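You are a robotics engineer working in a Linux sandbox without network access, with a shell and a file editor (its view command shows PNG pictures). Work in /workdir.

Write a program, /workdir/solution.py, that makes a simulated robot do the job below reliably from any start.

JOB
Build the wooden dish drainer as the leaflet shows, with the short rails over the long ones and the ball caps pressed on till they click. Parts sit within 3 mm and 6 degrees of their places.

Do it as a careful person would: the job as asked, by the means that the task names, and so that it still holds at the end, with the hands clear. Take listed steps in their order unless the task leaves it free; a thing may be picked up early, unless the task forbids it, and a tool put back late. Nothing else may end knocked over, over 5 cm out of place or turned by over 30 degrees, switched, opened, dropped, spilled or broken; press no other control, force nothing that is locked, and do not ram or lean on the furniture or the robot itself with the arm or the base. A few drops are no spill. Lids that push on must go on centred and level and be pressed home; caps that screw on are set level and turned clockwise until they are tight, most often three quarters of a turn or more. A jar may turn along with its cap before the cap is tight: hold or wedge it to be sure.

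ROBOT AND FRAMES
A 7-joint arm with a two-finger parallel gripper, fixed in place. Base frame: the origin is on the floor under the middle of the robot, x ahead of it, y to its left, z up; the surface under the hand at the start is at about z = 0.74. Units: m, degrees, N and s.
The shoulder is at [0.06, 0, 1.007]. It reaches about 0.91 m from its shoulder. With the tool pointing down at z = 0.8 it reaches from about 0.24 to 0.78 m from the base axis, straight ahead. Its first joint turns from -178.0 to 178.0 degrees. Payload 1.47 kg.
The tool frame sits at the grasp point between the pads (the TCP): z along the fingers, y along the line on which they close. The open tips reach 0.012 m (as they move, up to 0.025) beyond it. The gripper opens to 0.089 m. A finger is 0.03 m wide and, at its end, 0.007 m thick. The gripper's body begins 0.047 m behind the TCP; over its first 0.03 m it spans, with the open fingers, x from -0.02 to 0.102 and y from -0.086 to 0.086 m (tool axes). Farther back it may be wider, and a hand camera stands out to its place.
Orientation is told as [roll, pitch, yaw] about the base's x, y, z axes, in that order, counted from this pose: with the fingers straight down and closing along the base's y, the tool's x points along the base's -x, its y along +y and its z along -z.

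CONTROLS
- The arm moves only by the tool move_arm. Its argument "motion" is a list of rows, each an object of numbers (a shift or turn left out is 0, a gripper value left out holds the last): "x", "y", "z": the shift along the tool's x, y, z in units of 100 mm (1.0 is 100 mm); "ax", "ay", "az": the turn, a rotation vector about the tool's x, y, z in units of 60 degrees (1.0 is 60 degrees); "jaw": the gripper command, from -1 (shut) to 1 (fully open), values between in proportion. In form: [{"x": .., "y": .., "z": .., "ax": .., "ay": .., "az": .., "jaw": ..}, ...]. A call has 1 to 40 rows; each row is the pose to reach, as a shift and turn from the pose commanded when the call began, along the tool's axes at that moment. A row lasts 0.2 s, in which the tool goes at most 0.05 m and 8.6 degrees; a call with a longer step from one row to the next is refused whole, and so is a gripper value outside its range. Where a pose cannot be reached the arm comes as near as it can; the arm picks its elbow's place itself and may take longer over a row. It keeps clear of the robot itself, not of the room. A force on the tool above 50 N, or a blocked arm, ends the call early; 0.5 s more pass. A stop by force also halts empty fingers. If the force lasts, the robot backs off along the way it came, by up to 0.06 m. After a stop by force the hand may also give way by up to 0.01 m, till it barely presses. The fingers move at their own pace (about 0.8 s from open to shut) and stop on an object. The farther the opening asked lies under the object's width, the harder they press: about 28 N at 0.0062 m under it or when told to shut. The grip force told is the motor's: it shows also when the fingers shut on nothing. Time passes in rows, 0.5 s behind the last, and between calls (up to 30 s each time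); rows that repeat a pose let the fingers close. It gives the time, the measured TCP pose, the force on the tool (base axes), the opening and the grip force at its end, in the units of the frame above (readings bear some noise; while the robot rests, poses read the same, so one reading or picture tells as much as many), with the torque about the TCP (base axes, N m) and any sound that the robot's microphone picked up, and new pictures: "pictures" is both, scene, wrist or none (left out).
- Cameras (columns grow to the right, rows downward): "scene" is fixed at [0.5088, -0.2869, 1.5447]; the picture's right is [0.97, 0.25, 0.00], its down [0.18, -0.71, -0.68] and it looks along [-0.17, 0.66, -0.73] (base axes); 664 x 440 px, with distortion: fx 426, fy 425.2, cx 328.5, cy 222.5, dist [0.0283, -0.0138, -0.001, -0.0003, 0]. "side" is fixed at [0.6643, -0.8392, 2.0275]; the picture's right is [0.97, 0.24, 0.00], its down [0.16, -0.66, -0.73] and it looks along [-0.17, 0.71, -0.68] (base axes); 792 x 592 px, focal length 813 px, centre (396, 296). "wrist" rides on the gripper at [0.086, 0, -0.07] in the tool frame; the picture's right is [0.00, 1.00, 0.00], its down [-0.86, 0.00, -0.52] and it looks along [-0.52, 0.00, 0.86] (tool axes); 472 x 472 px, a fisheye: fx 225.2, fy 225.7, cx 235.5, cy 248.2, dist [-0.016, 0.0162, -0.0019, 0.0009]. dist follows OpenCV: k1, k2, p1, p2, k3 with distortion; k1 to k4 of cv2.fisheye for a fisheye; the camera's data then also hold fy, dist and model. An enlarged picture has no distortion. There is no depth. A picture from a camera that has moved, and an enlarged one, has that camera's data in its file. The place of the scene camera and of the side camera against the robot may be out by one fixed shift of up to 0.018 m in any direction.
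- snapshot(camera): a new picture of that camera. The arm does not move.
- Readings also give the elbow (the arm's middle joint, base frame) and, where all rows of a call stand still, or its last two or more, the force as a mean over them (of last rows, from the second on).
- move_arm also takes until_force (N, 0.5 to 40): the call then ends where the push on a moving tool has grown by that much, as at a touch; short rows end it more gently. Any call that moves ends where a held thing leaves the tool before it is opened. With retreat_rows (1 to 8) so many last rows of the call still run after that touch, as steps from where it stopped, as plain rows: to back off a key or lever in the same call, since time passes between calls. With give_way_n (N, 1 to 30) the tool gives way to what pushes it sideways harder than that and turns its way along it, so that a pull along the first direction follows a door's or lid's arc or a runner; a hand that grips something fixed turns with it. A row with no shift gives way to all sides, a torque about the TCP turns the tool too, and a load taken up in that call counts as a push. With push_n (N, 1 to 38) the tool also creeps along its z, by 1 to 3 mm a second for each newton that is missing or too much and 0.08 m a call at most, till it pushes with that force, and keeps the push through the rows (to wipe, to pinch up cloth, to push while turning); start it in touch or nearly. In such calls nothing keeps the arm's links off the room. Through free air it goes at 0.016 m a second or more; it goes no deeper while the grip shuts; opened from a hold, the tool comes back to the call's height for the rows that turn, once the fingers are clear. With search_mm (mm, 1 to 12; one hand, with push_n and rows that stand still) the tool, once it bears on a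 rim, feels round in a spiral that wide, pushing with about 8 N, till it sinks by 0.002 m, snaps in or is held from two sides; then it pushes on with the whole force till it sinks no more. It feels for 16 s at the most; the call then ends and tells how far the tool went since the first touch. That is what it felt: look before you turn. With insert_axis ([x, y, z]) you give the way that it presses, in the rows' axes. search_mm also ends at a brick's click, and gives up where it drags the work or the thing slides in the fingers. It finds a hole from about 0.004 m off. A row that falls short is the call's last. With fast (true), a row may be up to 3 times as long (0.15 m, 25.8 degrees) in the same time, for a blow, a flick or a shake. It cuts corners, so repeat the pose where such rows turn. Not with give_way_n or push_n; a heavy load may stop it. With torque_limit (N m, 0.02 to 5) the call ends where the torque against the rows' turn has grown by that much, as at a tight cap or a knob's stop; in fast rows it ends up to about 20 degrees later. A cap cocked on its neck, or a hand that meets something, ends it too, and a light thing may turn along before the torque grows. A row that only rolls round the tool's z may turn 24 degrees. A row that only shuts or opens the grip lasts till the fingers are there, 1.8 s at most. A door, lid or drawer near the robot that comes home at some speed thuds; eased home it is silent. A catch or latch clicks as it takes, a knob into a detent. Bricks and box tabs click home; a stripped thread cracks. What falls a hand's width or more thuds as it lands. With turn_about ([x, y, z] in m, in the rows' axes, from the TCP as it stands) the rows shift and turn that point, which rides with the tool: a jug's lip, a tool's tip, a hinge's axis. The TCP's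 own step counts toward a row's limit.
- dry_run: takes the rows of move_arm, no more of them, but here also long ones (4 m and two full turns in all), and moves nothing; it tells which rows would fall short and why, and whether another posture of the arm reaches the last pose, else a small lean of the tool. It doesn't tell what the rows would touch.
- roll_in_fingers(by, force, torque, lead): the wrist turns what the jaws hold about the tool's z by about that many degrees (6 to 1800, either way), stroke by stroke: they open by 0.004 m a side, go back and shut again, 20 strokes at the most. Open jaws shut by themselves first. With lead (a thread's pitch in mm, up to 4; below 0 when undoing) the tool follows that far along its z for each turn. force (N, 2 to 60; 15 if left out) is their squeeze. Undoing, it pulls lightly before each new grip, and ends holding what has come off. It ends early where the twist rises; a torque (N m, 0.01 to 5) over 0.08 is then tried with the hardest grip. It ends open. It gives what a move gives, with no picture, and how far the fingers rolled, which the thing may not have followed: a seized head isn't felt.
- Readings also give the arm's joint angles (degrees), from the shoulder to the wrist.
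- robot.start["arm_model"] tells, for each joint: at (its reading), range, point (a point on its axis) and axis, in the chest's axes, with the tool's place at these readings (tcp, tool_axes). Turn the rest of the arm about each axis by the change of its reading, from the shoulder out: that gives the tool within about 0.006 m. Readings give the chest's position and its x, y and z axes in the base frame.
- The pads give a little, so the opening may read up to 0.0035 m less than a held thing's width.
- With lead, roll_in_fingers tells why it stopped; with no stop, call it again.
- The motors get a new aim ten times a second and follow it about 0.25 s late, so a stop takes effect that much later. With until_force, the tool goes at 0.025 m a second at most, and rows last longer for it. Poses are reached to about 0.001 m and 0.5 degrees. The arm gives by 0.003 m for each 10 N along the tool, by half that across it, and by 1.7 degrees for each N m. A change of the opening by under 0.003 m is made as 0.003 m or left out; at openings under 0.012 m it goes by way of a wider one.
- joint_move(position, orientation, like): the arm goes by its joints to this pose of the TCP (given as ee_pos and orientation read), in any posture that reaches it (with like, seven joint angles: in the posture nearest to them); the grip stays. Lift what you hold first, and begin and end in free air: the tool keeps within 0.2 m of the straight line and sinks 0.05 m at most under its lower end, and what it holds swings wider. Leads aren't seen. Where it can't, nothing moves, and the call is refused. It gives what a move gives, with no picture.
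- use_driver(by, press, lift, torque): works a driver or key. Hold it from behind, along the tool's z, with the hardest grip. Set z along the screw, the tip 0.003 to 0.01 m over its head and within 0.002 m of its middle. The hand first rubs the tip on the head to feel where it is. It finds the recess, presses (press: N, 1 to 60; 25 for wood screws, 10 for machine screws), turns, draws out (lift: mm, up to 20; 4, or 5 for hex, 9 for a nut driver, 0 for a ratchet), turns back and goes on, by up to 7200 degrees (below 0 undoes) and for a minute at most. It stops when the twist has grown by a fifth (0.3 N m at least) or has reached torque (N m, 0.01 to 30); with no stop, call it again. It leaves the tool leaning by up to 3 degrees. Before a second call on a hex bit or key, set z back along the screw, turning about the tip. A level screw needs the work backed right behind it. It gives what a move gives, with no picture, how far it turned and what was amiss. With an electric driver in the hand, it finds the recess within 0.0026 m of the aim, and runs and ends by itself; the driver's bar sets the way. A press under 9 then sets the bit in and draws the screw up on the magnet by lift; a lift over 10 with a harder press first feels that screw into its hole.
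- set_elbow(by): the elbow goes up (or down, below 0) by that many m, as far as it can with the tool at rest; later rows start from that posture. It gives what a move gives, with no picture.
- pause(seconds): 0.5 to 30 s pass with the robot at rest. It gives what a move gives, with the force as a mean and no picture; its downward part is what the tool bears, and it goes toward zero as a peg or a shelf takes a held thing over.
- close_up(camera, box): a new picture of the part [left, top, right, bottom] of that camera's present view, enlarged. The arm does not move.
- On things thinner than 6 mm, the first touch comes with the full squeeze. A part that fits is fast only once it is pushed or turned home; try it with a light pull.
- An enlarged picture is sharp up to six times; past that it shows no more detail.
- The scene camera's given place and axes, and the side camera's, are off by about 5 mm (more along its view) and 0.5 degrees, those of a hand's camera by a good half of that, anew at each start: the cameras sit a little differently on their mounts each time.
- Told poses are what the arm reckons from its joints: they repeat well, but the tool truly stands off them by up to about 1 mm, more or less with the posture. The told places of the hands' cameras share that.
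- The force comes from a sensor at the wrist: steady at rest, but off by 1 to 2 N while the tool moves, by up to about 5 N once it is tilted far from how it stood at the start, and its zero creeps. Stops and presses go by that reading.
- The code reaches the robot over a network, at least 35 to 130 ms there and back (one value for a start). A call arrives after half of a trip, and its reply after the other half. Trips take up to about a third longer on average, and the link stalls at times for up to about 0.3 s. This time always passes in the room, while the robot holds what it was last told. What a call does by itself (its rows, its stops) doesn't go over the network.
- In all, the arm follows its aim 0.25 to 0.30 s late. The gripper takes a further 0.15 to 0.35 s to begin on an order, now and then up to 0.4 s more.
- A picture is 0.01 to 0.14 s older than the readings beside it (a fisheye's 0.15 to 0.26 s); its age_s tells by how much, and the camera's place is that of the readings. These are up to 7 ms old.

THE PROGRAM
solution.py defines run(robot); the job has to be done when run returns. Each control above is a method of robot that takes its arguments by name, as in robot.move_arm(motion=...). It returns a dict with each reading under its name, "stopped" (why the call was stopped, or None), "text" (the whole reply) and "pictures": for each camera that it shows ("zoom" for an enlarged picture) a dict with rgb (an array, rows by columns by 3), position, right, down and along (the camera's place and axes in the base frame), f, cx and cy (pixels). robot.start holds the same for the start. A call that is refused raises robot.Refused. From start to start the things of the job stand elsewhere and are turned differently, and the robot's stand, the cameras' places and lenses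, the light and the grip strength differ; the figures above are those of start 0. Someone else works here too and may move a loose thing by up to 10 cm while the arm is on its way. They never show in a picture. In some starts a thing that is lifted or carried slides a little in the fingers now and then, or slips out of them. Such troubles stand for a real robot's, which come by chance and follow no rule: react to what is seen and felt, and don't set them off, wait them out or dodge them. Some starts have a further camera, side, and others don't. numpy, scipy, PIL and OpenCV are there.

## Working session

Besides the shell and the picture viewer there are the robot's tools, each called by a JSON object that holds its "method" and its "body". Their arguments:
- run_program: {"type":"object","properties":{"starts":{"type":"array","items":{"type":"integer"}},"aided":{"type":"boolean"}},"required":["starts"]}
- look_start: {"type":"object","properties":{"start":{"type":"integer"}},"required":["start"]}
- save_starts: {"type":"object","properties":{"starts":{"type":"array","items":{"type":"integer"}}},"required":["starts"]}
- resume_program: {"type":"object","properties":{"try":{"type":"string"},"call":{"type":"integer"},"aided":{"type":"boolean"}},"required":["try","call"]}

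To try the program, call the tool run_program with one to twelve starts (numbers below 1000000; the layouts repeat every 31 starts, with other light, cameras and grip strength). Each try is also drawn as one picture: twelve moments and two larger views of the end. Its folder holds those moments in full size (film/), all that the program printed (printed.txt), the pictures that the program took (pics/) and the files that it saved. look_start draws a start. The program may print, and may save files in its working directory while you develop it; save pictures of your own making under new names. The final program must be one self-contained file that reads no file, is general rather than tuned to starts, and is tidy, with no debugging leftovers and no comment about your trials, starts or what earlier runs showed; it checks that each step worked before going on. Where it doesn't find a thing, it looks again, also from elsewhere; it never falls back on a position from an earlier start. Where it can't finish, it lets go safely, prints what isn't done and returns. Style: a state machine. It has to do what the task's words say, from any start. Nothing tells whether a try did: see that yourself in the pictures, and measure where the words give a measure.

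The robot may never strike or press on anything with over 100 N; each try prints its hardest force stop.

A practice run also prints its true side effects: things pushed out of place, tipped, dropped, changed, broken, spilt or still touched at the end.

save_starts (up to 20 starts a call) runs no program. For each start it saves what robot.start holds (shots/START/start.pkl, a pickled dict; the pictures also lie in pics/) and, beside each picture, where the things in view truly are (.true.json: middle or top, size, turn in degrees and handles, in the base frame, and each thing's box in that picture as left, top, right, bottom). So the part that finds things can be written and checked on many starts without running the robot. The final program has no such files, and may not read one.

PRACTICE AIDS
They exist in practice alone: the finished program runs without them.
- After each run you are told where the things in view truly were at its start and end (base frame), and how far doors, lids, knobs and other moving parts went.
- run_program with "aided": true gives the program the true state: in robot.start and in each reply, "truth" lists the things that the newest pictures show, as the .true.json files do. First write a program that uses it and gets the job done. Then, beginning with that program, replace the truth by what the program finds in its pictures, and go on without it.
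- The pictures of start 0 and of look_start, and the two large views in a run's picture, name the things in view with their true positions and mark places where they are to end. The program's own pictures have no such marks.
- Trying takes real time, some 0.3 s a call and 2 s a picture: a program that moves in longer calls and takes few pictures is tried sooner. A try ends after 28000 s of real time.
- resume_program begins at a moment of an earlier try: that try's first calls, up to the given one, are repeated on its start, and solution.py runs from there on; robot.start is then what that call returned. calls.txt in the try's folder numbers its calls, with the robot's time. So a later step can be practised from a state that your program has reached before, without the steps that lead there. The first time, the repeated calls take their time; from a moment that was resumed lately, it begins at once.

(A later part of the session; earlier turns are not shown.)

```bash
cd /workdir && cat dev/s6_pilot.py
```

```text
# ---------------------------------------------------------------- planning moves

class Setback(Exception):
    """A step could not be carried out as planned."""


Plan = namedtuple("Plan", "cost hold opening rest", defaults=(np.inf, None, None, None))
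Plan.__doc__ = """The tool pose and opening for taking a part, and the tool pose for setting it down, if any."""


class Pilot:
    """Chooses tool poses that keep clear of things, and takes the arm from one to the next."""

    HEADROOM = 0.02
    GRADE_COST = (np.inf, 50.0, 8.0, 2.5, 0.6, 0.0)

    def __init__(self, arm, world):
        self.arm, self.world = arm, world
        self.load = self.grip = None
        self.rng = np.random.default_rng(0)

    def holds(self, part):
        return abs(self.arm.gap - part.kind.width) < 0.004

    def check_load(self):
        if not self.holds(self.load):
            raise Setback(f"a {self.load.kind.name} slipped out of the fingers")

    def let_go(self):
        self.load.pose = self.arm.pose @ self.grip
        self.arm.grip(self.load.kind.opening)
        self.load = None

    def cloud(self, *gaps):
        """Points on the hand at some openings, in the tool frame."""
        return skin([box for gap in gaps for box in hand_boxes(gap)])

    def carried_boxes(self):
        """The hand and its load, in the tool frame."""
        load = [box.moved(self.grip) for box in self.load.kind.boxes] if self.load else []
        return hand_boxes(self.arm.gap) + load

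    def lifted(self, pose, cloud, relief):
        """The pose raised until it is in free air."""
        return pose.shifted(max(0.0, self.HEADROOM - relief.headroom(pose(cloud))) * Z)

    def cost(self, pose, cloud, relief, rise):
        """How awkward a pose is, with a straight lift by `rise`; infinite if it is not to be used."""
        if pose.R[2, 2] > -0.1 or abs(pose.R[2, 1]) > 0.45:
            return np.inf
        low = self.arm.posture(pose)
        if not low.possible:
            return np.inf
        high = self.arm.posture(pose.shifted(rise * Z))
        if not high.possible or relief.headroom(low.spine()) < 0.09:
            return np.inf
        strain = max(0.0, max(low.span, high.span) - 0.615) * 100 + max(0.0, 30 - min(low.bend, high.bend)) / 10
        strain += abs(low.roll) / 120 + low.swivel / 60 + (0 if low.easy and high.easy else 25)
        return strain + self.GRADE_COST[relief.grade(pose(cloud))]

    def best_hold(self, kind, pose, grasp, cloud, relief, rise):
        """The cheapest (cost, tool pose) for a grasp on a part at a pose, over the part's symmetries."""
        tools = [pose @ spin @ grasp.tool for spin in kind.spins]
        return min(((self.cost(tool, cloud, relief, rise), tool) for tool in tools), key=lambda option: option[0])

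    def plan(self, part, goal):
        """How to take a part: straight to `goal` if that goes well, or else to a place from where it does."""
        kind, best = part.kind, self.plan_seating(part, goal)
        for opening, worth_trying in ((kind.opening, 25), (kind.width + 0.005, 100)):
            if best.cost > worth_trying:
                best = min(best, self.plan_shift(part, opening), key=lambda plan: plan.cost)
        return best

    def plan_seating(self, part, goal):
        """The plan for taking a part so that it can also be put at `goal`."""
        kind, best = part.kind, Plan()
        cloud, relief = self.cloud(kind.width, kind.opening), self.world.relief(part)
        for grasp in sorted(kind.grasps, key=lambda grasp: grasp.cost):
            cost = grasp.cost + (30 + part.tilt if kind is CAP and part.tilt > 1 else 0)
            if cost < best.cost:
                taking, tool = self.best_hold(kind, part.pose, grasp, cloud, relief, 0.07)
                if cost + taking < best.cost:
                    cost += taking + self.best_hold(kind, goal, grasp, cloud, relief, 0.07)[0]
                    best = min(best, Plan(cost, tool, kind.opening), key=lambda plan: plan.cost)
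        return best

    def plan_shift(self, part, opening):
        """The plan for setting a part down elsewhere, as upright as can be."""
        kind, best, options = part.kind, Plan(), []
        cloud, relief = self.cloud(kind.width, opening), self.world.relief(part)
        for pose in [part.pose] + [CAP.pose_at(part.middle, Z)] * (kind is CAP):
            for grasp in kind.shifts:
                cost, tool = self.best_hold(kind, pose, grasp, cloud, relief, 0.06)
                cost += grasp.cost + 15 * (pose is not part.pose) + 10 * (opening < kind.opening)
                grip = grasp.tool.inverse() if pose is part.pose else tool.inverse() @ part.pose
                for lean in range(-30, 91, 5) if np.isfinite(cost) else ():
                    tilt = angle_between(tool_axes(0, lean) @ grip.R[:, 2], Z)
                    options.append((cost + kind.unrest(tilt) + abs(lean) / 30, tool, grip, lean))
        cloud = self.cloud(kind.width, kind.opening)
        for cost, tool, grip, lean in sorted(options, key=lambda option: option[0])[:150]:
            if cost < best.cost - 1:
                extra, rest = self._resting_place(part, grip, lean, cloud, relief)
                best = min(best, Plan(cost + extra, tool, opening, rest), key=lambda plan: plan.cost)
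        return best

    def plan_push(self, part):
        """A level stroke of the shut fingers that frees a part: (start, end, the part's likely shift); or None."""
        cloud, relief = skin(hand_boxes(0.0), 0.007), self.world.relief()
        for _, contact, radius, way, length in sorted(self._pushes(part), key=lambda push: push[0]):
            for steepest in np.repeat((5, 15, 30, 45, 60), 40):
                touch = self._fingers_at(contact + self.rng.uniform(-0.009, 0.62 * radius) * Z, way, steepest)
                start, end = touch.shifted(-self.rng.uniform(0.006, 0.01 + steepest / 1500) * way), touch.shifted(length * way)
                if (touch.R[:, 2] @ way > -0.25 and relief.headroom(start(cloud), 1) > 0.001
                        and all(self.arm.posture(pose).easy for pose in (start, end, start.shifted(0.06 * Z)))
                        and all(self.world.clearance(touch(cloud) + step * way, part).min() > 0.0015
                                for step in np.arange(length, -0.02, -0.006))):
                    return start, end, length * way
        return None

    def _pushes(self, part):
        """Ways in which a part is free to slide: (cost of taking it then, point to push, its radius, way, length)."""
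        kind, world, axis = part.kind, self.world, part.pose.R @ part.kind.axis
        cloud, relief, floor = self.cloud(kind.width, kind.opening), world.relief(part), world.floor()
        stations, radii = part.middle + np.outer(kind.spine[0], axis), kind.spine[1] + 0 * kind.spine[0]
        least = np.minimum(world.clearance(stations, part), radii) - 0.002
        holds = [part.pose @ spin @ grasp.tool for grasp in kind.shifts for spin in kind.spins]
        holds = [tool for tool in holds if tool.R[2, 2] < -0.8 and abs(tool.R[2, 1]) < 0.15
                 and tool(cloud)[:, 2].min() > part.middle[2] - kind.sag(axis).max() + 0.001]
        holds = [holds[i] for i in self.rng.permutation(len(holds))[:40]]
        for way in level(bearing(axis) + np.arange(0, 360, 15)):
            contact, radius = part.middle - kind.width / 2 * way, min(kind.width, kind.height) / 2
            if kind is not CAP and abs(way @ axis) > 0.85:
                contact, radius = part.middle - np.sign(way @ axis) * kind.length / 2 * axis, 0.005
            elif kind is not CAP and abs(way @ axis) > 0.3:
                continue
            for length in (0.007, 0.012, 0.02, 0.03, 0.045, 0.07, 0.11, 0.17)[:5 if kind is CAP else 8]:
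                path = stations + np.linspace(0, length, 20)[:, None, None] * way
                goal = part.middle + length * way
                if np.any(world.clearance(path, part) < least) or world.outlying(goal) > max(0.05, world.outlying(part.middle)):
                    break
                cost = min([self.cost(tool.shifted(length * way), cloud, relief, 0.06) for tool in holds] + [200 - 600 * length])
                if floor.ground(goal) < floor.ground(part.middle) - 0.005:
                    cost += 60 if way @ unit(goal - self.arm.shoulder) < -0.3 else 10
                yield cost + 60 * length + self.rng.uniform(0, 3), contact, radius, way, length

    def _fingers_at(self, point, way, steepest):
        """A random pose of the shut hand, leaning by up to `steepest`, whose leading tip edge lies across a point."""
        quarter = self.rng.integers(4)
        axes = turn(level(self.rng.uniform(0, 360)), self.rng.uniform(0, steepest)) @ tool_axes(bearing(way) + 90 * quarter)
        ahead = (X, Y, -X, -Y)[quarter]
        edge = (ahead + self.rng.uniform(-0.65, 0.65) * np.cross(Z, ahead)) * [0.015, 0.007, 0] + tip_reach(0.0) * Z
        return Pose(point - axes @ edge, axes)

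    def plan_rest(self):
        """The tool pose that sets the load down safely, as it sits in the hand now; or None."""
        kind = self.load.kind
        cloud, relief = self.cloud(kind.width, kind.opening), self.world.relief(self.load)
        tilts = {lean: angle_between(tool_axes(0, lean) @ self.grip.R[:, 2], Z) for lean in range(-30, 91)}
        for lean in sorted(tilts, key=lambda lean: (kind.unrest(tilts[lean]), abs(lean))):
            rest = self._resting_place(self.load, self.grip, lean, cloud, relief)[1]
            if rest:
                return rest
        return None

    def _resting_place(self, part, grip, lean, cloud, relief):
        """The cheapest (cost, tool pose) that sets a held part down with the tool at a lean."""
        kind, best = part.kind, (np.inf, None)
        held = Pose(R=tool_axes(0, lean)) @ grip
        spots = [(0.0, spot) for spot in self.world.cups()] if kind is CAP else []
        if kind is not CAP or angle_between(held.R[:, 2], Z) < 16:
            spots += [(4.0, spot) for base in self.world.bases for spot in base.pose(base.spots)]
        stance = Pose(kind.sag(held.R @ kind.axis).max() * Z - held(kind.middle), tool_axes(0, lean))
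        drop = np.clip(0.0015 - stance(cloud)[:, 2].min(), 0, 0.005 * (kind is CAP))
        body = grip(skin(kind.boxes)) if kind is not CAP else grip(kind.middle[None])
        for cost, spot in spots:
            cost += 4 * np.linalg.norm(spot - part.middle) + 300 * drop
            if cost < best[0] and relief.ground(spot, 3) < spot[2] + 0.001:
                for heading in range(0, 360, 20):
                    tool = Pose(spot + drop * Z, turn(Z, heading)) @ stance
                    if relief.headroom(tool(body), 2) > -0.003:
                        best = min(best, (cost + self.cost(tool, cloud, relief, 0.06), tool), key=lambda o: o[0])
        return best

    def placing_pose(self, goal):
        """The tool pose that puts the load, as it sits in the hand now, at `goal`; or None."""
        kind = self.load.kind
        cloud, relief = self.cloud(kind.width, kind.opening), self.world.relief(self.load)
        tools = [goal @ spin @ self.grip.inverse() for spin in kind.spins]
        costs = [self.cost(tool, cloud, relief, 0.06) for tool in tools]
        return tools[np.argmin(costs)] if np.isfinite(min(costs)) else None

    def pressing_pose(self, cap):
        """The most upright tool pose that sets the shut finger tips on a cap."""
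        cloud, relief = self.cloud(0.0), self.world.relief(cap)
        options = [self.best_hold(CAP, cap.pose, grasp, cloud, relief, 0.04) for grasp in CAP.presses]
        return min(options, key=lambda option: option[0] + angle_between(option[1].R[:, 2], -Z) / 5)[1]

    def aligned(self, goal):
        """The tool pose, nearest the present one, that puts the load at `goal`."""
        spin = (goal.inverse() @ self.arm.pose @ self.grip).yaw
        spin = spin if self.load.kind.is_round else 180 * round(spin / 180)
        return goal @ Pose(R=turn(Z, spin)) @ self.grip.inverse()

    def is_ready(self, goal):
        """Whether only a small turn of the tool is left to line the load up with `goal`."""
        return self.arm.pose.gap_to(self.aligned(goal))[1] < 4

    def route(self, goal, cloud, relief):
        """Rows that swing the tool round the base to `goal`, over whatever stands between; or None."""
        start, end = self.arm.polar(self.arm.aim), self.arm.polar(goal)
        end[0] = start[0] + wrap(end[0] - start[0])
        t = np.linspace(0, 1, 31)[:, None]
        for pull in (0.0, 0.15, 0.4, 0.7, 1.0):
            path = start + t * (end - start)
            homing = pull * np.sin(np.pi * t).clip(0) ** 0.7
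            path[:, 1:2] += homing * (0.46 - path[:, 1:2])
            path[:, 3:5] *= 1 - homing ** 2
            floor = np.array([self.lifted(self.arm.from_polar(point), cloud, relief).p[2] for point in path])
            floor = np.minimum(np.maximum.accumulate(floor), np.maximum.accumulate(floor[::-1])[::-1])
            path[:, 2] = np.maximum(floor, np.maximum(np.r_[floor[0], floor[:-1]], np.r_[floor[1:], floor[-1]]))
            path = np.vstack([start, path, end])
            poses = [self.arm.from_polar(point) for point in path]
            if all(self.arm.posture(pose).possible for pose in poses[1:]):
                return self._pace(path, poses)
        return None

    def _pace(self, path, poses):
        """Cuts a path into rows, starting and ending gently."""
        steps = np.array([a.gap_to(b) for a, b in zip(poses, poses[1:])]) / [0.03, 6.5]
        marks = np.r_[0, np.cumsum(steps.max(1) + 1e-6)]
        count = int(marks[-1]) + 3
        speed = np.minimum(1, np.minimum(np.arange(1, count + 1), np.arange(count, 0, -1)) / 2.5)
        times = np.cumsum(speed) / speed.sum() * marks[-1]
        return [self.arm.from_polar(point) for point in np.array([np.interp(times, marks, c) for c in path.T]).T]

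    def travel(self, goal, gap=None):
        """Goes to the free air at or over a pose and comes to rest there, opening the fingers to `gap`."""
        cloud = skin(self.carried_boxes() + (hand_boxes(gap) if gap else []))
        relief = self.world.relief(self.load)
        goal = self.lifted(goal, cloud, relief)
        rows = self.route(goal, cloud, relief)
        if rows is None:
            raise Setback("no free way")
        if gap:
            self.arm.set_gap(gap)
        stopped = self.arm.run(rows + [goal] * 2)
        if stopped:
            raise Setback(stopped)
        self.arm.resync()

    def rise(self, least=0.0):
        """Straight up into free air."""
        start = self.arm.aim.shifted(least * Z)
        goal = self.lifted(start, skin(self.carried_boxes()), self.world.relief(self.load))
        stopped = self.arm.line(goal, 0.012, rest=2)
        if stopped:
            raise Setback(stopped)
        self.arm.resync()
```

```bash
cd /workdir && cat dev/s7_eyes.py
```

```text
# ---------------------------------------------------------------- searching for loose parts

class Clues:
    """What a view shows that the known things do not explain: edge directions and green."""

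    CHANNELS = np.array([[0.33, 2, -1], [0.33, 0, 2], [0.33, -2, -1]], np.float32)

    def __init__(self, view, low_solids):
        self.view = view
        smooth = cv2.GaussianBlur(view.rgb, (0, 0), 0.8)
        dy, dx = np.gradient(np.log(smooth + 12) @ self.CHANNELS, axis=(0, 1))
        xx, yy, xy = (np.sum(product, -1) for product in (dx * dx, dy * dy, dx * dy))
        scale = xx + yy + 0.01 ** 2 + cv2.GaussianBlur(np.minimum(xx + yy, 0.05 ** 2), (0, 0), 4)

        pixels = np.stack(np.meshgrid(np.arange(0, view.width, 2), np.arange(0, view.height, 2)), -1) + 0.5
        covered = np.zeros(pixels.shape[:2], bool)
        for box in view.screens[len(low_solids):]:
            covered |= box.hides(view.eye, view.on_plane(pixels, TABLE))
        covered = cv2.dilate(covered.astype(np.uint8).repeat(2, 0).repeat(2, 1), np.ones((3, 3)))
        red, green, blue = np.moveaxis(smooth, -1, 0)
        self.green = np.clip(((green - np.maximum(red, blue)) / (green + 20) - 0.02) / 0.1, 0, 1)
        self.green[covered > 0] = np.nan

        wires = np.vstack([box.wires(150) for box in low_solids])
        wires = wires[view.inside(view.project(wires)) & ~view.hidden(wires)]
        for pixel, size in zip(view.project(wires), view.pixel_size(wires)):
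            cv2.circle(covered, pixel.round().astype(int).tolist(), min(3, 1 + round(0.001 / size)), 1, -1)
        self.field = np.dstack([xx - yy, 2 * xy]) * ((1 - covered) / scale)[..., None]

    def edge_match(self, points, tangents, blur):
        """From -1 to 1: how well the picture shows edges along `tangents` at `points`, give or take `blur` pixels."""
        field = cv2.GaussianBlur(self.field, (0, 0), blur) * np.hypot(1, blur / 1.5)
        field /= np.maximum(1, np.linalg.norm(field, axis=-1, keepdims=True))
        pixels = self.view.project(points)
        dx, dy = np.moveaxis(unit(self.view.project(points + 0.002 * tangents) - pixels), -1, 0)
        found = np.nan_to_num(self.view.lookup(pixels, field.astype(np.float32)))
        return found[..., 0] * (dy * dy - dx * dx) - found[..., 1] * 2 * dx * dy

    def greenness(self, points):
        return self.view.lookup(self.view.project(points), self.green)


class Search:
    """Finds a part in whatever way it stands or lies, by scoring many placements and refining the best."""

    STAGES = ((1.0, 400), (1.0, 200), (0.75, 100), (0.5, 50), (0.35, 30), (0.2, 20), (0.1, 12))
    BLANK = 0.25

    def __init__(self, kind, clues, floor, tops, rng):
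        self.kind, self.clues, self.floor, self.tops, self.rng = kind, clues, floor, tops, rng

    def score(self, middles, axes, blur):
        total = 0
        for clue in self.clues:
            points, tangents, weights = self.kind.outline(middles, axes, clue.view.eye)
            match = clue.edge_match(points, tangents, blur / clue.view.pixel_size(middles.mean(0)))
            total += self.BLANK + np.sum(weights * np.where(weights < 0, match.clip(0), match - self.BLANK), 1)
            inside = middles[:, None] + np.linspace(-0.35, 0.35, 4)[:, None] * self.kind.length * axes[:, None]
            total += 0.4 * (np.nan_to_num(clue.greenness(inside)).mean(1) - 0.5) * self.kind.is_green
        afloat = middles[:, 2] - self.kind.resting_height(self.tops, middles, axes)
        return total / len(self.clues) - 5 * np.clip(afloat - 0.005, 0, 1)

    def run(self, centre, spread, sockets):
        """The best placements (score, pose) within about `spread` of `centre` or in one of `sockets`, best first."""
        kind, rng = self.kind, self.rng
        blur, count = (0.0008, 12000) if kind is CAP else (0.002, 60000)
        middles = centre + rng.normal(size=(count, 3)) * spread * rng.uniform(0.05, 1.3, (count, 1))
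        axes = kind.likely_axes(rng, count)
        if kind is not CAP:
            middles[:, 2] = np.where(rng.random(count) < 0.85, kind.resting_height(self.floor, middles, axes),
                                     kind.resting_height(self.tops, middles, axes))
        for fineness, keep in self.STAGES:
            scores = self.score(middles, axes, blur * fineness)
            order = np.argsort(0.02 * np.linalg.norm((middles - centre)[:, :2], axis=1) / max(spread, 0.03) - scores)
            cells = np.round(np.column_stack([middles[order, :2] / 0.012, axes[order] * 4])).astype(int)
            kept = order[np.sort(np.unique(cells, axis=0, return_index=True)[1])[:keep]]
            found = [(scores[i], kind.pose_at(middles[i], axes[i])) for i in kept[:12]]
            middles, axes = self._scatter(middles[kept], axes[kept], blur * fineness)
        for pose in sockets:
            if np.linalg.norm((pose(kind.middle) - centre)[:2]) < 3 * spread:
                found.append((self.score(pose(kind.middle)[None], (pose.R @ kind.axis)[None], blur / 3)[0] + 0.05, pose))
        return sorted(found, key=lambda option: -option[0])

    def _scatter(self, middles, axes, blur):
        """Copies of placements, all but the first of each shaken a little."""
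        kind, rng, copies = self.kind, self.rng, 6000 // len(middles)
        middles, axes = np.repeat(middles, copies, 0), np.repeat(axes, copies, 0)
        shake = rng.random((len(middles), 1)) * blur
        shake[::copies] = 0
        slide = axes * rng.normal(size=shake.shape) * kind.length * 45
        middles = middles + shake * (1.5 * rng.normal(size=middles.shape) + slide)
        axes = unit(axes + shake * rng.normal(size=axes.shape) * 3 / kind.length)
        axes[(rng.random(len(axes)) < 0.1) & (shake[:, 0] > 0)] *= -1
        if kind is not CAP:
            middles[:, 2] = np.maximum(middles[:, 2], kind.resting_height(self.floor, middles, axes) - 0.002)
        return middles, axes


def find_balls(clues, floor, centre, half):
    """The middles of green balls within `half` of `centre`, clearest first."""
    points = ground_grid(centre, half, 0.0, 0.003)
    points[..., 2] = floor.ground(points) + CAP.width / 2
    points = points[np.any([np.nan_to_num(clue.greenness(points)) > 0.4 for clue in clues], 0)]
    total, weight, found = np.zeros(len(points)), 0.0, []
    for clue in clues if len(points) else ():
        sight = unit(points - clue.view.eye)
        across = unit(np.cross(sight, X))
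        ring = level(np.arange(0, 360, 36.0))[:, :2] @ np.stack([across, np.cross(sight, across)], 1)
        inner, outer = (clue.greenness(points[:, None] + radius * ring) for radius in (0.0095, 0.018))
        trust = np.isfinite(inner).mean(1) ** 2 * np.minimum(1, 0.0025 / clue.view.pixel_size(points)) ** 2
        inner = np.nansum(inner, 1) / np.isfinite(inner).sum(1).clip(1)
        total, weight = total + trust * (inner - np.nan_to_num(outer).mean(1)), weight + trust
    scores = total / (weight + 0.25)
    for i in np.argsort(-scores):
        if scores[i] > 0.4 and all(np.linalg.norm(points[i] - other) > 0.023 for other in found):
            found.append(points[i])
            dbg('ball', points[i], scores[i])
    return found


# ---------------------------------------------------------------- looking

class Eyes:
    """Takes pictures with the wrist camera and measures things in them."""

    def __init__(self, robot, arm, world, pilot):
        self.robot, self.arm, self.world, self.pilot = robot, arm, world, pilot
        self.fix = np.zeros(6)
        self.mount = arm.pose.inverse() @ View(robot.start["pictures"]["wrist"], self.fix).told
        self.rng = pilot.rng

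    def screen(self, views, *sought):
        """Tells views what stands in their way, leaving out the parts that are being looked for."""
        solids = self.world.solids(self.pilot.load, *sought)
        for view in views:
            view.screens = solids + (view.hand if self.pilot.load in sought else view.hand + view.load)
        return views

    def _view(self, picture):
        view = View(picture, self.fix)
        boxes = [box.moved(self.arm.pose) for box in self.pilot.carried_boxes()]
        count = len(hand_boxes(0.0))
        view.hand, view.load = boxes[:count], boxes[count:]
        return self.screen([view])[0]

    def wide(self):
        return self._view(self.robot.snapshot(camera="wrist")["pictures"]["wrist"])

    def close(self, wide, points, margin):
        """An enlarged picture of the part of a wide view that shows some points."""
        pixels = wide.project(points)
        low, high = pixels.min(0), pixels.max(0)
        half = np.clip((high - low).max() / 2 + margin / wide.pixel_size(np.mean(points, 0)), 40, 115)
        middle = np.clip((low + high) / 2, half + 1, wide.width - half - 1)
        box = [float(value) for value in (*(middle - half), *(middle + half))]
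        return self._view(self.robot.close_up(camera="wrist", box=box)["pictures"]["zoom"])

    def look(self, margin, *groups):
        """A wide view, and a close one of each group of points."""
        wide = self.wide()
        return [wide] + [self.close(wide, np.array(points), margin) for points in groups]

    def aimed_at(self, target, twist, lean, distance, above=0.0, aside=0.0):
        """The tool pose that shows a target from a distance, some degrees above and beside the picture's middle."""
        axes = tool_axes(bearing(target - self.arm.shoulder) + twist, lean)
        return Pose(target - axes @ self.mount(distance * turn(X, above) @ turn(Y, aside) @ Z), axes)

    def vantage(self, target, earlier, distance, sought):
        """A reachable pose with a clear sight of a target, from a side unlike those of `earlier` views."""
        pilot = self.pilot
        cloud, relief = skin(pilot.carried_boxes() + hand_boxes(FULL_GAP)), self.world.relief(pilot.load)
        screens = [box for box in self.world.solids(pilot.load, sought) if 0.002 < box.distance(target) < 0.2]
        rim = target + 0.012 * np.vstack([np.eye(3), -np.eye(3)[:2]])
        best, choice = np.inf, None
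        for twist, lean, further, above, aside in self.rng.uniform([-140, -15, 0, 0, -25], [140, 35, 1, 30, 25], (400, 5)):
            pose = self.aimed_at(target, twist, lean, distance + 0.15 * further ** 2, above, aside)
            eye = pose(self.mount.p)
            apart = min([angle_between(eye - target, view.eye - target) for view in earlier], default=60)
            cost = (max(0, 60 - apart) ** 2 / 500 + 1.5 * further ** 2 + np.hypot(above, aside) / 40
                    + max(0, 30 - angle_between(eye - target, Z)) / 30 + self.arm.aim.gap_to(pose)[1] / 120)
            if cost < best and self.arm.posture(pose).easy and relief.headroom(pose(cloud)) > pilot.HEADROOM:
                cost += 8 * np.mean(np.any([box.hides(eye, rim) for box in screens], 0))
                if cost < best:
                    best, choice = cost, pose
        if choice is None:
            raise Setback("there is nowhere to look from")
        return choice

    def circle(self, target, distance, sought, details):
        """Wide views of a target from three sides, each followed by close views of what `details(wide)` names."""
        views = []
        for _ in range(3):
            self.pilot.travel(self.vantage(target, views, distance, sought), FULL_GAP)
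            wide = self.wide()
            views += [wide] + [self.close(wide, points, 0.015) for points in details(wide)]
        return views

    def spot(self, part, wide):
        """The points of a part to enlarge. A ball is first looked up in the wide view, as it may have rolled."""
        balls = self.balls([wide], part.middle, 0.03, part) if part.kind is CAP else []
        if balls:
            part.pose = CAP.pose_at(balls[0], Z)
        return part.ends()

    def calibrate(self, views):
        """Finds how the camera really sits on the hand, from views of the board from several sides."""
        for reach in (0.006, 0.003, 0.0015):
            board, sightings = self.world.board.pose, []
            for view in views:
                _, seen, points = observe_edges(view, place_edges(BOARD_EDGES, board), reach)
                noise = 2000 * np.maximum(view.pixel_size(points[seen]) * 0.3, reach / 8)
                sightings.append((view.told, BOARD_EDGES[seen], unit(points[seen] - view.eye) @ view.pose.R, noise))

            def moved_board(values):
                return board.nudged(np.array([values[6], values[7], 0, 0, 0, values[8]]))

            def errors(values):
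                found = [values[:6] / [3, 3, 3, 0.3, 0.3, 0.3]]
                for told, edges, rays, noise in sightings:
                    camera, placed = told.nudged(values[:6]), place_edges(edges, moved_board(values))
                    found.append(edge_errors(camera.p, rays @ camera.R.T, placed) / noise)
                return np.concatenate(found)

            values = least_squares(errors, np.r_[self.fix, 0, 0, 0], loss="soft_l1").x
            self.fix, self.world.board.pose = values[:6], moved_board(values)
            for view in views:
                view.pose = view.told.nudged(self.fix)

    def find_base(self, base, views, centre, half, yaws=range(0, 360, 3)):
        """Searches for the board or a tray. Returns the search's score and the fit of the best place."""
        edges = self.world.edges(base)
        for view in views:
            view.screens = view.hand + view.load
        score, pose = search_flat(views, edges, base.top, centre, half, yaws, 0.004)[0]
        fit = Fit(lambda eye: edges, pose, views, [8, 8, 0, 0, 0, 3], (0.008, 0.003, 0.0015))
        dbg('found', base.name, score, fit.share, fit.pose.p, fit.pose.yaw)
        return score, fit

    def track(self, base, views):
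        """Brings the pose of the board or a tray up to date. False if the views speak against it being there."""
        edges = self.world.edges(base)
        sought = [part for part in self.world.parts if part.base is base and base is not self.world.board]
        fit = Fit(lambda eye: edges, base.pose, self.screen(views, *sought), [1, 1, 0, 0, 0, 0.2], (0.002, 0.001))
        if fit.in_sight < 60:
            return True
        rivals = [Fit(lambda eye: edges, base.pose, views, [8, 8, 0, 0, 0, 3], (0.005, 0.002, 0.001))]
        if rivals[0].share < 0.33:
            rivals.append(self.find_base(base, views, base.pose.p, 0.13, base.pose.yaw + np.arange(-60, 61, 3))[1])
        for rival in rivals:
            if rival.share > 0.3 and rival.support > 1.25 * fit.support + 10:
                fit = rival
        dbg(base.name, (base.pose.inverse() @ fit.pose).p * 1000, wrap(fit.pose.yaw - base.pose.yaw), fit.support, fit.share)
        if fit.share > 0.22:
            self.world.move(base, fit.pose)
        return fit.share > 0.22

    def fit_part(self, part, views, spread, reaches, frame=None, start=None):
        return Fit(part.kind.edges, start or part.pose, self.screen(views, part), spread, reaches, frame)

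    def is_astray(self, part, views):
        """Whether views speak against a part being in its seat."""
        fit = self.fit_part(part, views, [1, 1, 2, 1, 1, 0], (0.003, 0.0015))
        dbg('final', part.kind.name, fit.change, fit.support, fit.share, dbg_truth(part.kind.name, fit.pose(part.kind.middle)))
        return fit.in_sight > 30 and (fit.share < 0.25 or np.linalg.norm(fit.change[:3]) > 3)

    def fit_load(self, views):
        """How the load sits in the hand: as it was taken, unless a slide explains the pictures clearly better."""
        part, tool = self.pilot.load, self.arm.pose
        part.pose = tool @ self.pilot.grip
        stayed = self.fit_part(part, views, [0.5, 0.5, 0.5, 0.3, 0.3, 0.3], (0.0015, 0.0008), tool)
        swing = 0.45 / part.kind.length
        slides = [(x, 0, z, 0, pitch, 0) for z in (0, 4, 8) for x, pitch in ((0, 0), (4, 0), (-4, 0), (0, swing), (0, -swing))]
        slid = max((self.fit_part(part, views, [2, 0.5, 2, 0.3, swing / 2, 0.3], (0.003, 0.0015, 0.0008), tool,
                                  tool.nudged(np.array(slide)) @ self.pilot.grip) for slide in slides),
                   key=lambda fit: fit.support)
        dbg_fit('stayed', part, views, stayed)
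        if slid.support > 1.15 * stayed.support + 4:
            dbg_fit('SLID', part, views, slid)
        return slid if slid.support > 1.15 * stayed.support + 4 else stayed

    def target(self, seat, views):
        """Where a seat is. A cap's seat follows the tip of its pin, as the post has some play."""
        pose = self.world.board.pose @ seat.pose
        if seat.kind is CAP:
            post = min((part for part in self.world.parts if part.kind is POST),
                       key=lambda part: np.linalg.norm(part.middle - pose.p))
            fit = self.fit_part(post, views, [0.5, 0.5, 0, 1, 1, 0], (0.002, 0.001, 0.0006))
            dbg_fit('pin', post, views, fit)
            if fit.share > 0.25:
                pose = Pose(at_height(fit.pose(POST.height * Z), pose.p[2]), pose.R)
        return pose

    def clues(self, views, *sought):
        return [Clues(view, self.world.low_solids()) for view in self.screen(views, *sought)]

    def search(self, part, views, centre, spread):
        """The likeliest placements (score, pose) of a part near `centre`."""
        search = Search(part.kind, self.clues(views, part), self.world.floor(), self.world.relief(part), self.rng)
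        return search.run(centre, spread, self.world.sockets(part.kind))

    def measure(self, part, views):
        """The pose of a roughly known part, which may stand or lie in any way; None if it is not there."""
        kind = part.kind
        searched = [view for view in views if (view.model is None) == (kind is CAP)]
        found = self.search(part, searched, part.middle, 0.004 if kind is CAP else 0.02)
        swing = 8 if kind is CAP else 3
        spread = [3, 3, 3, swing, swing, 0 if kind.is_round else 2]
        fits = [(score, self.fit_part(part, views, spread, (0.003, 0.0015, 0.001)[kind is CAP:],
                                      pose @ Pose(kind.middle), pose)) for score, pose in found[:4]]
        score, fit = max(fits, key=lambda option: option[0] + 0.5 * option[1].share)
        dbg('measure', score, [(round(float(s), 2), round(angle_between(p.R[:, 2], Z))) for s, p in found[:7]], fit.doubt)
        dbg_fit('study', part, views[1::2] if kind.is_round else views[::3], fit)
        if score < 0.3 or fit.share < 0.3:
            return None
        middle, axis = fit.pose(kind.middle), fit.pose.R @ kind.axis
        axis = -axis if kind.is_reversible and axis[2] < 0 else axis
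        is_upright = kind.is_round and angle_between(axis, Z) < (8 if kind is CAP else 2)
        return kind.pose_at(middle, Z if is_upright else axis)

    def balls(self, views, centre, half, *sought):
        return find_balls(self.clues(views, *sought), self.world.floor(), centre, half)
```

```bash
cd /workdir && cat dev/s8_job.py
```

```text
# ---------------------------------------------------------------- the job

class Job:
    """The state machine. Each state is a method that returns the next state, or None at the end."""

    SETBACKS_PER_STEP, SHIFTS_PER_STEP, PRESSES_PER_CAP, INSPECTIONS = 24, 14, 3, 3

    def __init__(self, robot):
        self.robot = robot
        self.arm, self.world = Arm(robot), World()
        self.pilot = Pilot(self.arm, self.world)
        self.eyes = Eyes(robot, self.arm, self.world, self.pilot)
        self.seat = self.part = self.hold = self.rest = self.target = None
        self.setbacks = self.shifts = self.misses = self.jams = self.presses = self.inspections = 0
        self.felt_home = False
        self.trouble, self.leads, self.dead_ends, self.flaws = "", [], [], []

    def run(self):
        state = self.find_board
        while state:
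            dbg('==', state.__name__, self.part and self.part.kind.name, self.arm.reply['time_s'], self.arm.joints)
            try:
                state = state()
            except (Setback, self.robot.Refused, ValueError) as error:
                dbg('SETBACK', repr(error), '' if isinstance(error, Setback) else traceback.format_exc())
                self.trouble = str(error)
                self.setbacks += 1
                if self.setbacks > self.SETBACKS_PER_STEP + 2:
                    state = self.report
                else:
                    state = self.recover

    # -- getting to know the table

    def overlook(self, heading, radius=0.40):
        return Pose(at_height(self.arm.shoulder + radius * level(heading), 1.1), tool_axes(heading, 18))

    def find_board(self):
        """Finds the board in the first pictures, or else by looking round, and confirms it from above."""
        arm, board = self.arm, self.world.board
        heading = bearing(arm.pose.p - arm.shoulder)
        if self.setbacks:
            heading = (0, 50, -50, 100, -100)[(self.setbacks - 1) % 5]
            arm.jump(self.overlook(heading))
            views = [self.eyes.wide()]
        else:
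            views = [View(picture, np.zeros(6)) for picture in self.robot.start["pictures"].values()]
        found = [search_flat([view], BOARD_EDGES, BOARD_TOP, arm.shoulder + 0.3 * level(heading), 0.65,
                             np.arange(0, 360, 3), 0.004)[0] for view in views]
        guess = max(found, key=lambda option: option[0])[1]
        arm.jump(self.overlook(bearing(guess.p - arm.shoulder), 0.38))
        arm.run([arm.aim] * 2)
        score, fit = self.eyes.find_base(board, [self.eyes.wide()], guess.p, 0.12)
        if score < 0.4:
            raise Setback("the board is not in sight")
        board.pose = fit.pose
        return self.survey

    def survey(self):
        """Calibrates the camera on the board and maps the leaflet, the trays and the loose parts."""
        world, eyes = self.world, self.eyes
        middle = world.board.pose.p
        heading = bearing(middle - self.arm.shoulder)
        views = []
        for side in (0, 38, -38):
            self.pilot.travel(self.overlook(heading + side + 9 * np.sin(2 * self.setbacks)))
            views.append(eyes.wide())
        world.leaflet = search_flat(views, LEAFLET_EDGES, TABLE, middle + 0.22 * level(heading), 0.25,
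                                    heading + np.arange(-150, -29, 3), 0.005, tint=(0, 0, 1))[0][1]
        near = []
        for twist, lean in ((-80, 0), (80, 0), (0, 14)):
            self.pilot.travel(eyes.aimed_at(middle, twist, lean, 0.27))
            near += eyes.look(0.01, world.board.pose([(x, y, 0) for x, y in CORNER_HOLES]))
        eyes.calibrate(views + near)
        dbg('fix', eyes.fix, world.board.pose.p, world.board.pose.yaw)
        if not eyes.track(world.board, near):
            raise Setback("the board has moved")
        for tray in (world.peg_tray, world.rail_tray):
            score, fit = eyes.find_base(tray, views, middle, 0.5)
            if score < 0.3 or fit.share < 0.3:
                raise Setback(f"the {tray.name} is not in sight")
            tray.pose = fit.pose
        world.stock()

        views += near[::2]
        pot = Part(POT, world.peg_tray.pose @ Pose(TRAY_POT), status=ROUGH)
        pot.pose = eyes.search(pot, views[:3], pot.middle, 0.06)[0][1]
        world.parts.append(pot)
        dbg('pot', pot.pose.p, pot.tilt, dbg_truth('pot', pot.middle))
        world.parts += [Part(CAP, CAP.pose_at(ball, Z), status=ROUGH) for ball in eyes.balls(views, middle, 0.55)[:4]]
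        return self.choose

    def choose(self):
        """Takes up the leaflet's next step."""
        if self.part and self.part.seat and self.part.kind is CAP and not self.part.is_pressed:
            return self.press_cap
        seat = next(iter(self.world.empty_seats()), None)
        if seat is None:
            return self.inspect
        if seat is not self.seat:
            self.seat, self.part = seat, None
            self.setbacks = self.shifts = self.misses = self.jams = self.presses = 0
            self.dead_ends, self.arm.clicked = [], False
            self.arm.raise_elbow()
        if self.part is None or self.part.seat:
            loose = [part for part in self.world.parts if part.kind is seat.kind and not part.seat]
            if loose:
                self.part = min(loose, key=lambda part: np.linalg.norm(part.middle - self.world.board.pose.p))
            else:
                self.part = Part(seat.kind, self.world.peg_tray.pose)
                self.world.parts.append(self.part)
                self.lose(self.part.pose)
        return {KNOWN: self.approach, ROUGH: self.study, LOST: self.hunt}[self.part.status]

    # -- finding a part

    def lose(self, pose):
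        """Notes that the part has to be searched for: twice where it was last, then in a ring round there."""
        part = self.part
        part.pose, part.status, part.seat = pose, LOST, None
        if not self.leads:
            self.leads = [part.middle] * 2 + list(part.middle + 0.17 * level(np.array([0, 120, 240, 60, 180, 300])))

    def hunt(self):
        """Searches for a part that was dropped or moved."""
        part, eyes = self.part, self.eyes
        self.lose(part.pose)
        centre = at_height(self.leads.pop(0), TRAY_TOP + 0.02)
        views = eyes.circle(centre, 0.26, part, lambda wide: [])
        if part.base and not eyes.track(part.base, views):
            part.base = None
        eyes.track(self.world.board, views)
        if part.kind is CAP:
            found = [(-np.linalg.norm(ball - centre), CAP.pose_at(ball, Z)) for ball in eyes.balls(views, centre, 0.4, part)]
        else:
            found = [option for option in eyes.search(part, views, centre, 0.07) if option[0] > 0.3]
        dbg('hunt', centre, [(round(s, 2), p(part.kind.middle).round(3)) for s, p in found[:4]])
        if not found:
            raise Setback(f"a {part.kind.name} cannot be found")

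        def promise(option):
            middle = option[1](part.kind.middle)
            return option[0] - 0.15 * sum(np.linalg.norm(middle - point) < 0.03 for point in self.dead_ends)

        part.pose, part.status = max(found, key=promise)[1], ROUGH
        return self.study

    def study(self):
        """Looks closely at a part from three sides, to learn just how it stands or lies."""
        part, kind, eyes = self.part, self.part.kind, self.eyes
        views = eyes.circle(part.middle, 0.16 if kind is CAP else 0.22, part, lambda wide: eyes.spot(part, wide))
        eyes.track(self.world.board, views)
        pose = eyes.measure(part, views)
        if pose is None:
            self.dead_ends.append(part.middle)
            self.lose(part.pose)
            raise Setback(f"a {kind.name} is not where it was")
        part.pose, part.status, self.leads = pose, KNOWN, []
        part.seat = self.world.seat_under(part)
        part.base = self.world.board if part.seat else None
        return self.choose

    # -- handling a part

    def approach(self):
        """Chooses a grasp, goes over it and checks the part's place from there."""
        part, kind = self.part, self.part.kind
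        if self.shifts > self.SHIFTS_PER_STEP:
            self.trouble = f"a {kind.name} cannot be brought into a good hold"
            return self.withdraw
        cost, hold, opening, self.rest = self.pilot.plan(part, self.world.board.pose @ self.seat.pose)
        if hold is None or self.misses >= 3:
            return self.push
        dbg('shift' if self.rest else 'hold', cost, self.arm.polar(hold), opening)
        self.misses += 1
        self.pilot.travel(hold, opening)
        views = self.eyes.look(kind.width, *part.ends())
        frame = Pose(part.middle)
        spread = [3, 3, 0, 0, 0, 0 if kind.is_round and part.tilt < 1 else 2]
        fit = self.eyes.fit_part(part, views, spread, (0.005, 0.002, 0.001), frame)
        dbg_fit('approach', part, views, fit)
        if fit.share < 0.3:
            part.status = ROUGH
            raise Setback(f"a {kind.name} is not where it was")
        self.hold, part.pose = fit.pose @ part.pose.inverse() @ hold, fit.pose
        return self.pick

    def push(self):
        """Pushes a part that lies too tight to be taken out into the open."""
        arm, part = self.arm, self.part
        stroke = self.pilot.plan_push(part)
        self.shifts, self.misses, part.status = self.shifts + 1, 0, ROUGH
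        if stroke is None:
            raise Setback(f"a {part.kind.name} lies where the hand cannot get at it")
        start, end, shift = stroke
        dbg('PUSH', part.middle, shift * 1000, arm.polar(start))
        self.pilot.travel(start)
        arm.grip(0)
        if arm.line(start, 0.005, rest=1, until_force=5):
            raise Setback(f"the hand met something on its way to a {part.kind.name}")
        stopped = arm.line(end, 0.005, rest=1, until_force=6)
        dbg('   pushed', stopped, (arm.pose.p - end.p) * 1000, arm.force)
        part.pose, part.base = part.pose.shifted(shift + (arm.pose.p - end.p) * [1, 1, 0]), None
        arm.line(start, 0.008)
        self.pilot.rise()
        return self.study

    def pick(self):
        arm, part = self.arm, self.part
        part.status = ROUGH
        arm.line(Pose(at_height(self.hold.p, arm.aim.p[2] - 0.005), self.hold.R), 0.005)
        stopped = arm.line(self.hold, 0.005, rest=1, until_force=6)
        dbg('down', stopped, (arm.pose.p - self.hold.p) * 1000, arm.force)
        if stopped and arm.pose.p[2] - self.hold.p[2] > 0.002:
            raise Setback(f"the hand met something on its way to a {part.kind.name}")
        grip = arm.pose.inverse() @ part.pose
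        arm.grip(0)
        dbg('shut', arm.gap, arm.force, arm.torque)
        if not self.pilot.holds(part):
            arm.grip(part.kind.width + 0.005)
            raise Setback(f"the fingers missed a {part.kind.name}")
        self.pilot.load, self.pilot.grip = part, grip.shifted(-grip(part.kind.middle)[1] * Y)
        part.base, part.status, self.misses = None, KNOWN, 0
        self.pilot.rise(0.03)
        return self.set_down if self.rest else self.carry

    def set_down(self):
        """Puts the load on a free spot, from where it can be taken in a better way."""
        arm, part = self.arm, self.part
        self.pilot.travel(self.rest)
        self.shifts += 1
        stopped = arm.line(self.rest.shifted(-0.006 * Z), 0.003, until_force=3)
        dbg('rest', stopped, (arm.pose.p - self.rest.p) * 1000, arm.force)
        self.pilot.let_go()
        part.status = ROUGH
        self.pilot.rise()
        return self.study

    def carry(self):
        goal = self.pilot.placing_pose(self.world.board.pose @ self.seat.pose)
        if goal is None:
            self.rest = self.pilot.plan_rest()
            raise Setback(f"a {self.part.kind.name} cannot be brought to its place as it is held")
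        dbg('goal', self.arm.polar(goal))
        self.pilot.travel(goal.shifted((self.seat.entry + (0.025 if self.part.kind is CAP else 0.012)) * Z))
        return self.align

    def align(self):
        """Measures the board and the load in the same pictures."""
        arm, part, kind, seat, board = self.arm, self.part, self.part.kind, self.seat, self.world.board
        part.pose, before = arm.pose @ self.pilot.grip, board.pose
        groups = part.ends()
        if kind.is_round:
            groups = [[part.pose.p, (board.pose @ seat.pose)(seat.entry * Z)], [part.pose(kind.height * Z)]]
        views = self.eyes.look(kind.width, *groups)
        if not self.eyes.track(board, views):
            raise Setback("the board is not where it was")
        if before.gap_to(board.pose)[0] > 0.008:
            return self.carry
        self.pilot.grip = arm.pose.inverse() @ self.eyes.fit_load(views).pose
        self.target = self.eyes.target(seat, views)
        return self.insert if self.pilot.is_ready(self.target) else self.carry

    def insert(self):
        """Lowers the load by feel. If it catches on the rim, it is pressed lightly and left to find its way."""
        arm, seat = self.arm, self.seat
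        goal = self.pilot.aligned(self.target)
        arm.line(goal.shifted((seat.entry + 0.008) * Z), 0.005)
        arm.line(goal.shifted((seat.entry + 0.003) * Z), 0.003, rest=2)
        idle = arm.force
        stopped = arm.line(goal.shifted(-0.008 * Z), 0.003, until_force=5)
        dbg('in', (stopped or '')[:30], (arm.pose.p - goal.p) * 1000, arm.force - idle)

        def height():
            self.pilot.check_load()
            return arm.pose.p[2] - goal.p[2]

        if height() > 0.003:
            arm.press(9, 8, give_way_n=1.5)
            dbg('PRESS', arm.reply['stopped'], (arm.pose.p - goal.p) * 1000, arm.force - idle)
            arm.ease(idle)
        if height() > seat.entry - 0.005 and self.jams:
            arm.press(8, 3, search_mm=4)
            dbg('SEARCH', arm.reply['stopped'], (arm.pose.p - goal.p) * 1000, arm.force - idle)
            arm.ease(idle)
        if height() > seat.entry - 0.005:
            self.jams += 1
            raise Setback(f"a {self.part.kind.name} does not go in")
        self.felt_home = abs(height()) < 0.0025
        return self.release

    def release(self):
        """Lets go and checks that the part sits in its place."""
        part, kind, board = self.part, self.part.kind, self.world.board
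        self.pilot.let_go()
        part.pose, part.status = board.pose @ self.seat.pose, ROUGH
        self.pilot.rise()
        part.base = board
        views = self.eyes.look(0.03, *part.ends())
        self.eyes.track(board, views)
        fit = self.eyes.fit_part(part, views, [0.5, 0.5, 0.3, 0.5, 0.5 if kind.is_round else 0.1, 0], (0.002, 0.001))
        dbg_fit('seated', part, views, fit)
        if fit.share < 0.4 or not self.felt_home:
            return self.study
        part.seat, part.status = self.seat, KNOWN
        return self.choose

    def press_cap(self):
        """Presses on a seated cap with the shut fingers till it clicks."""
        arm, cap = self.arm, self.part
        tool = self.pilot.pressing_pose(cap)
        self.pilot.travel(tool)
        arm.grip(0)
        arm.line(tool.shifted(0.007 * Z), 0.005, rest=2)
        idle = arm.force
        arm.line(tool.shifted(-0.008 * Z), 0.002, until_force=3)
        dbg('touch', (arm.pose.p - tool.p) * 1000, arm.clicked)
        if abs(arm.pose.p[2] - tool.p[2]) > 0.004:
            cap.seat, cap.status = None, ROUGH
            raise Setback("a ball cap is not felt on its post")
        arm.press(22, 10)
        if not arm.clicked:
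            arm.press(34, 10)
        dbg('CLICK', arm.clicked, (arm.pose.p - tool.p) * 1000, arm.force - idle)
        arm.ease(idle)
        self.pilot.rise()
        self.presses += 1
        cap.is_pressed = arm.clicked or self.presses >= self.PRESSES_PER_CAP
        if cap.is_pressed and not arm.clicked:
            self.flaws.append("a ball cap did not click")
        return self.choose

    # -- setbacks and the end

    def recover(self):
        """Gets the hand into free air, finds out whether it still has its load, and takes up the step again."""
        arm, pilot = self.arm, self.pilot
        arm.wait(1.0)
        if pilot.load and not pilot.holds(pilot.load):
            self.lose(arm.pose @ pilot.grip)
            pilot.load = None
            arm.wait(2.0)
        arm.resync()
        pilot.rise()
        if self.setbacks > self.SETBACKS_PER_STEP:
            return self.give_up
        if not self.world.parts:
            return self.find_board
        if pilot.load and self.jams >= 3:
            self.rest, self.jams = pilot.plan_rest(), 1
        if pilot.load:
            return self.set_down if self.rest else self.carry
        return self.choose

    def inspect(self):
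        """Looks the finished drainer over from three sides, and goes back to a peg or pot that is out of place."""
        world = self.world
        self.inspections += 1
        views = self.eyes.circle(world.board.pose(0.05 * Z), 0.27, None, lambda wide: [])
        self.eyes.track(world.board, views)
        astray = [part for part in world.parts if part.seat and self.eyes.is_astray(part, views)]
        unpinned = [part for part in astray if part.kind in (PEG, POT)]
        if unpinned and self.inspections < self.INSPECTIONS:
            for part in unpinned:
                part.seat, part.status = None, ROUGH
            return self.choose
        self.flaws += [f"a {part.kind.name} seems out of place" for part in astray]
        return self.withdraw

    def give_up(self):
        """Sets down what the hand holds."""
        if self.pilot.load:
            self.rest = self.pilot.plan_rest() or self.arm.aim
            self.pilot.travel(self.rest)
            self.arm.line(self.arm.aim.shifted(-0.2 * Z), 0.005, until_force=3)
            self.pilot.let_go()
            self.pilot.rise()
        return self.withdraw

    def withdraw(self):
        self.pilot.travel(self.overlook(bearing(self.arm.pose.p - self.arm.shoulder), 0.34), FULL_GAP)
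        return self.report

    def report(self):
        missing = [seat.kind.name for seat in self.world.empty_seats()]
        if missing:
            counts = ", ".join(f"{missing.count(name)} x {name}" for name in dict.fromkeys(missing))
            self.flaws.append(f"{counts} still to be fitted ({self.trouble})")
        print(f"Not done: {'; '.join(self.flaws)}." if self.flaws else "The dish drainer is built.")


def run(robot):
    Job(robot).run()
```

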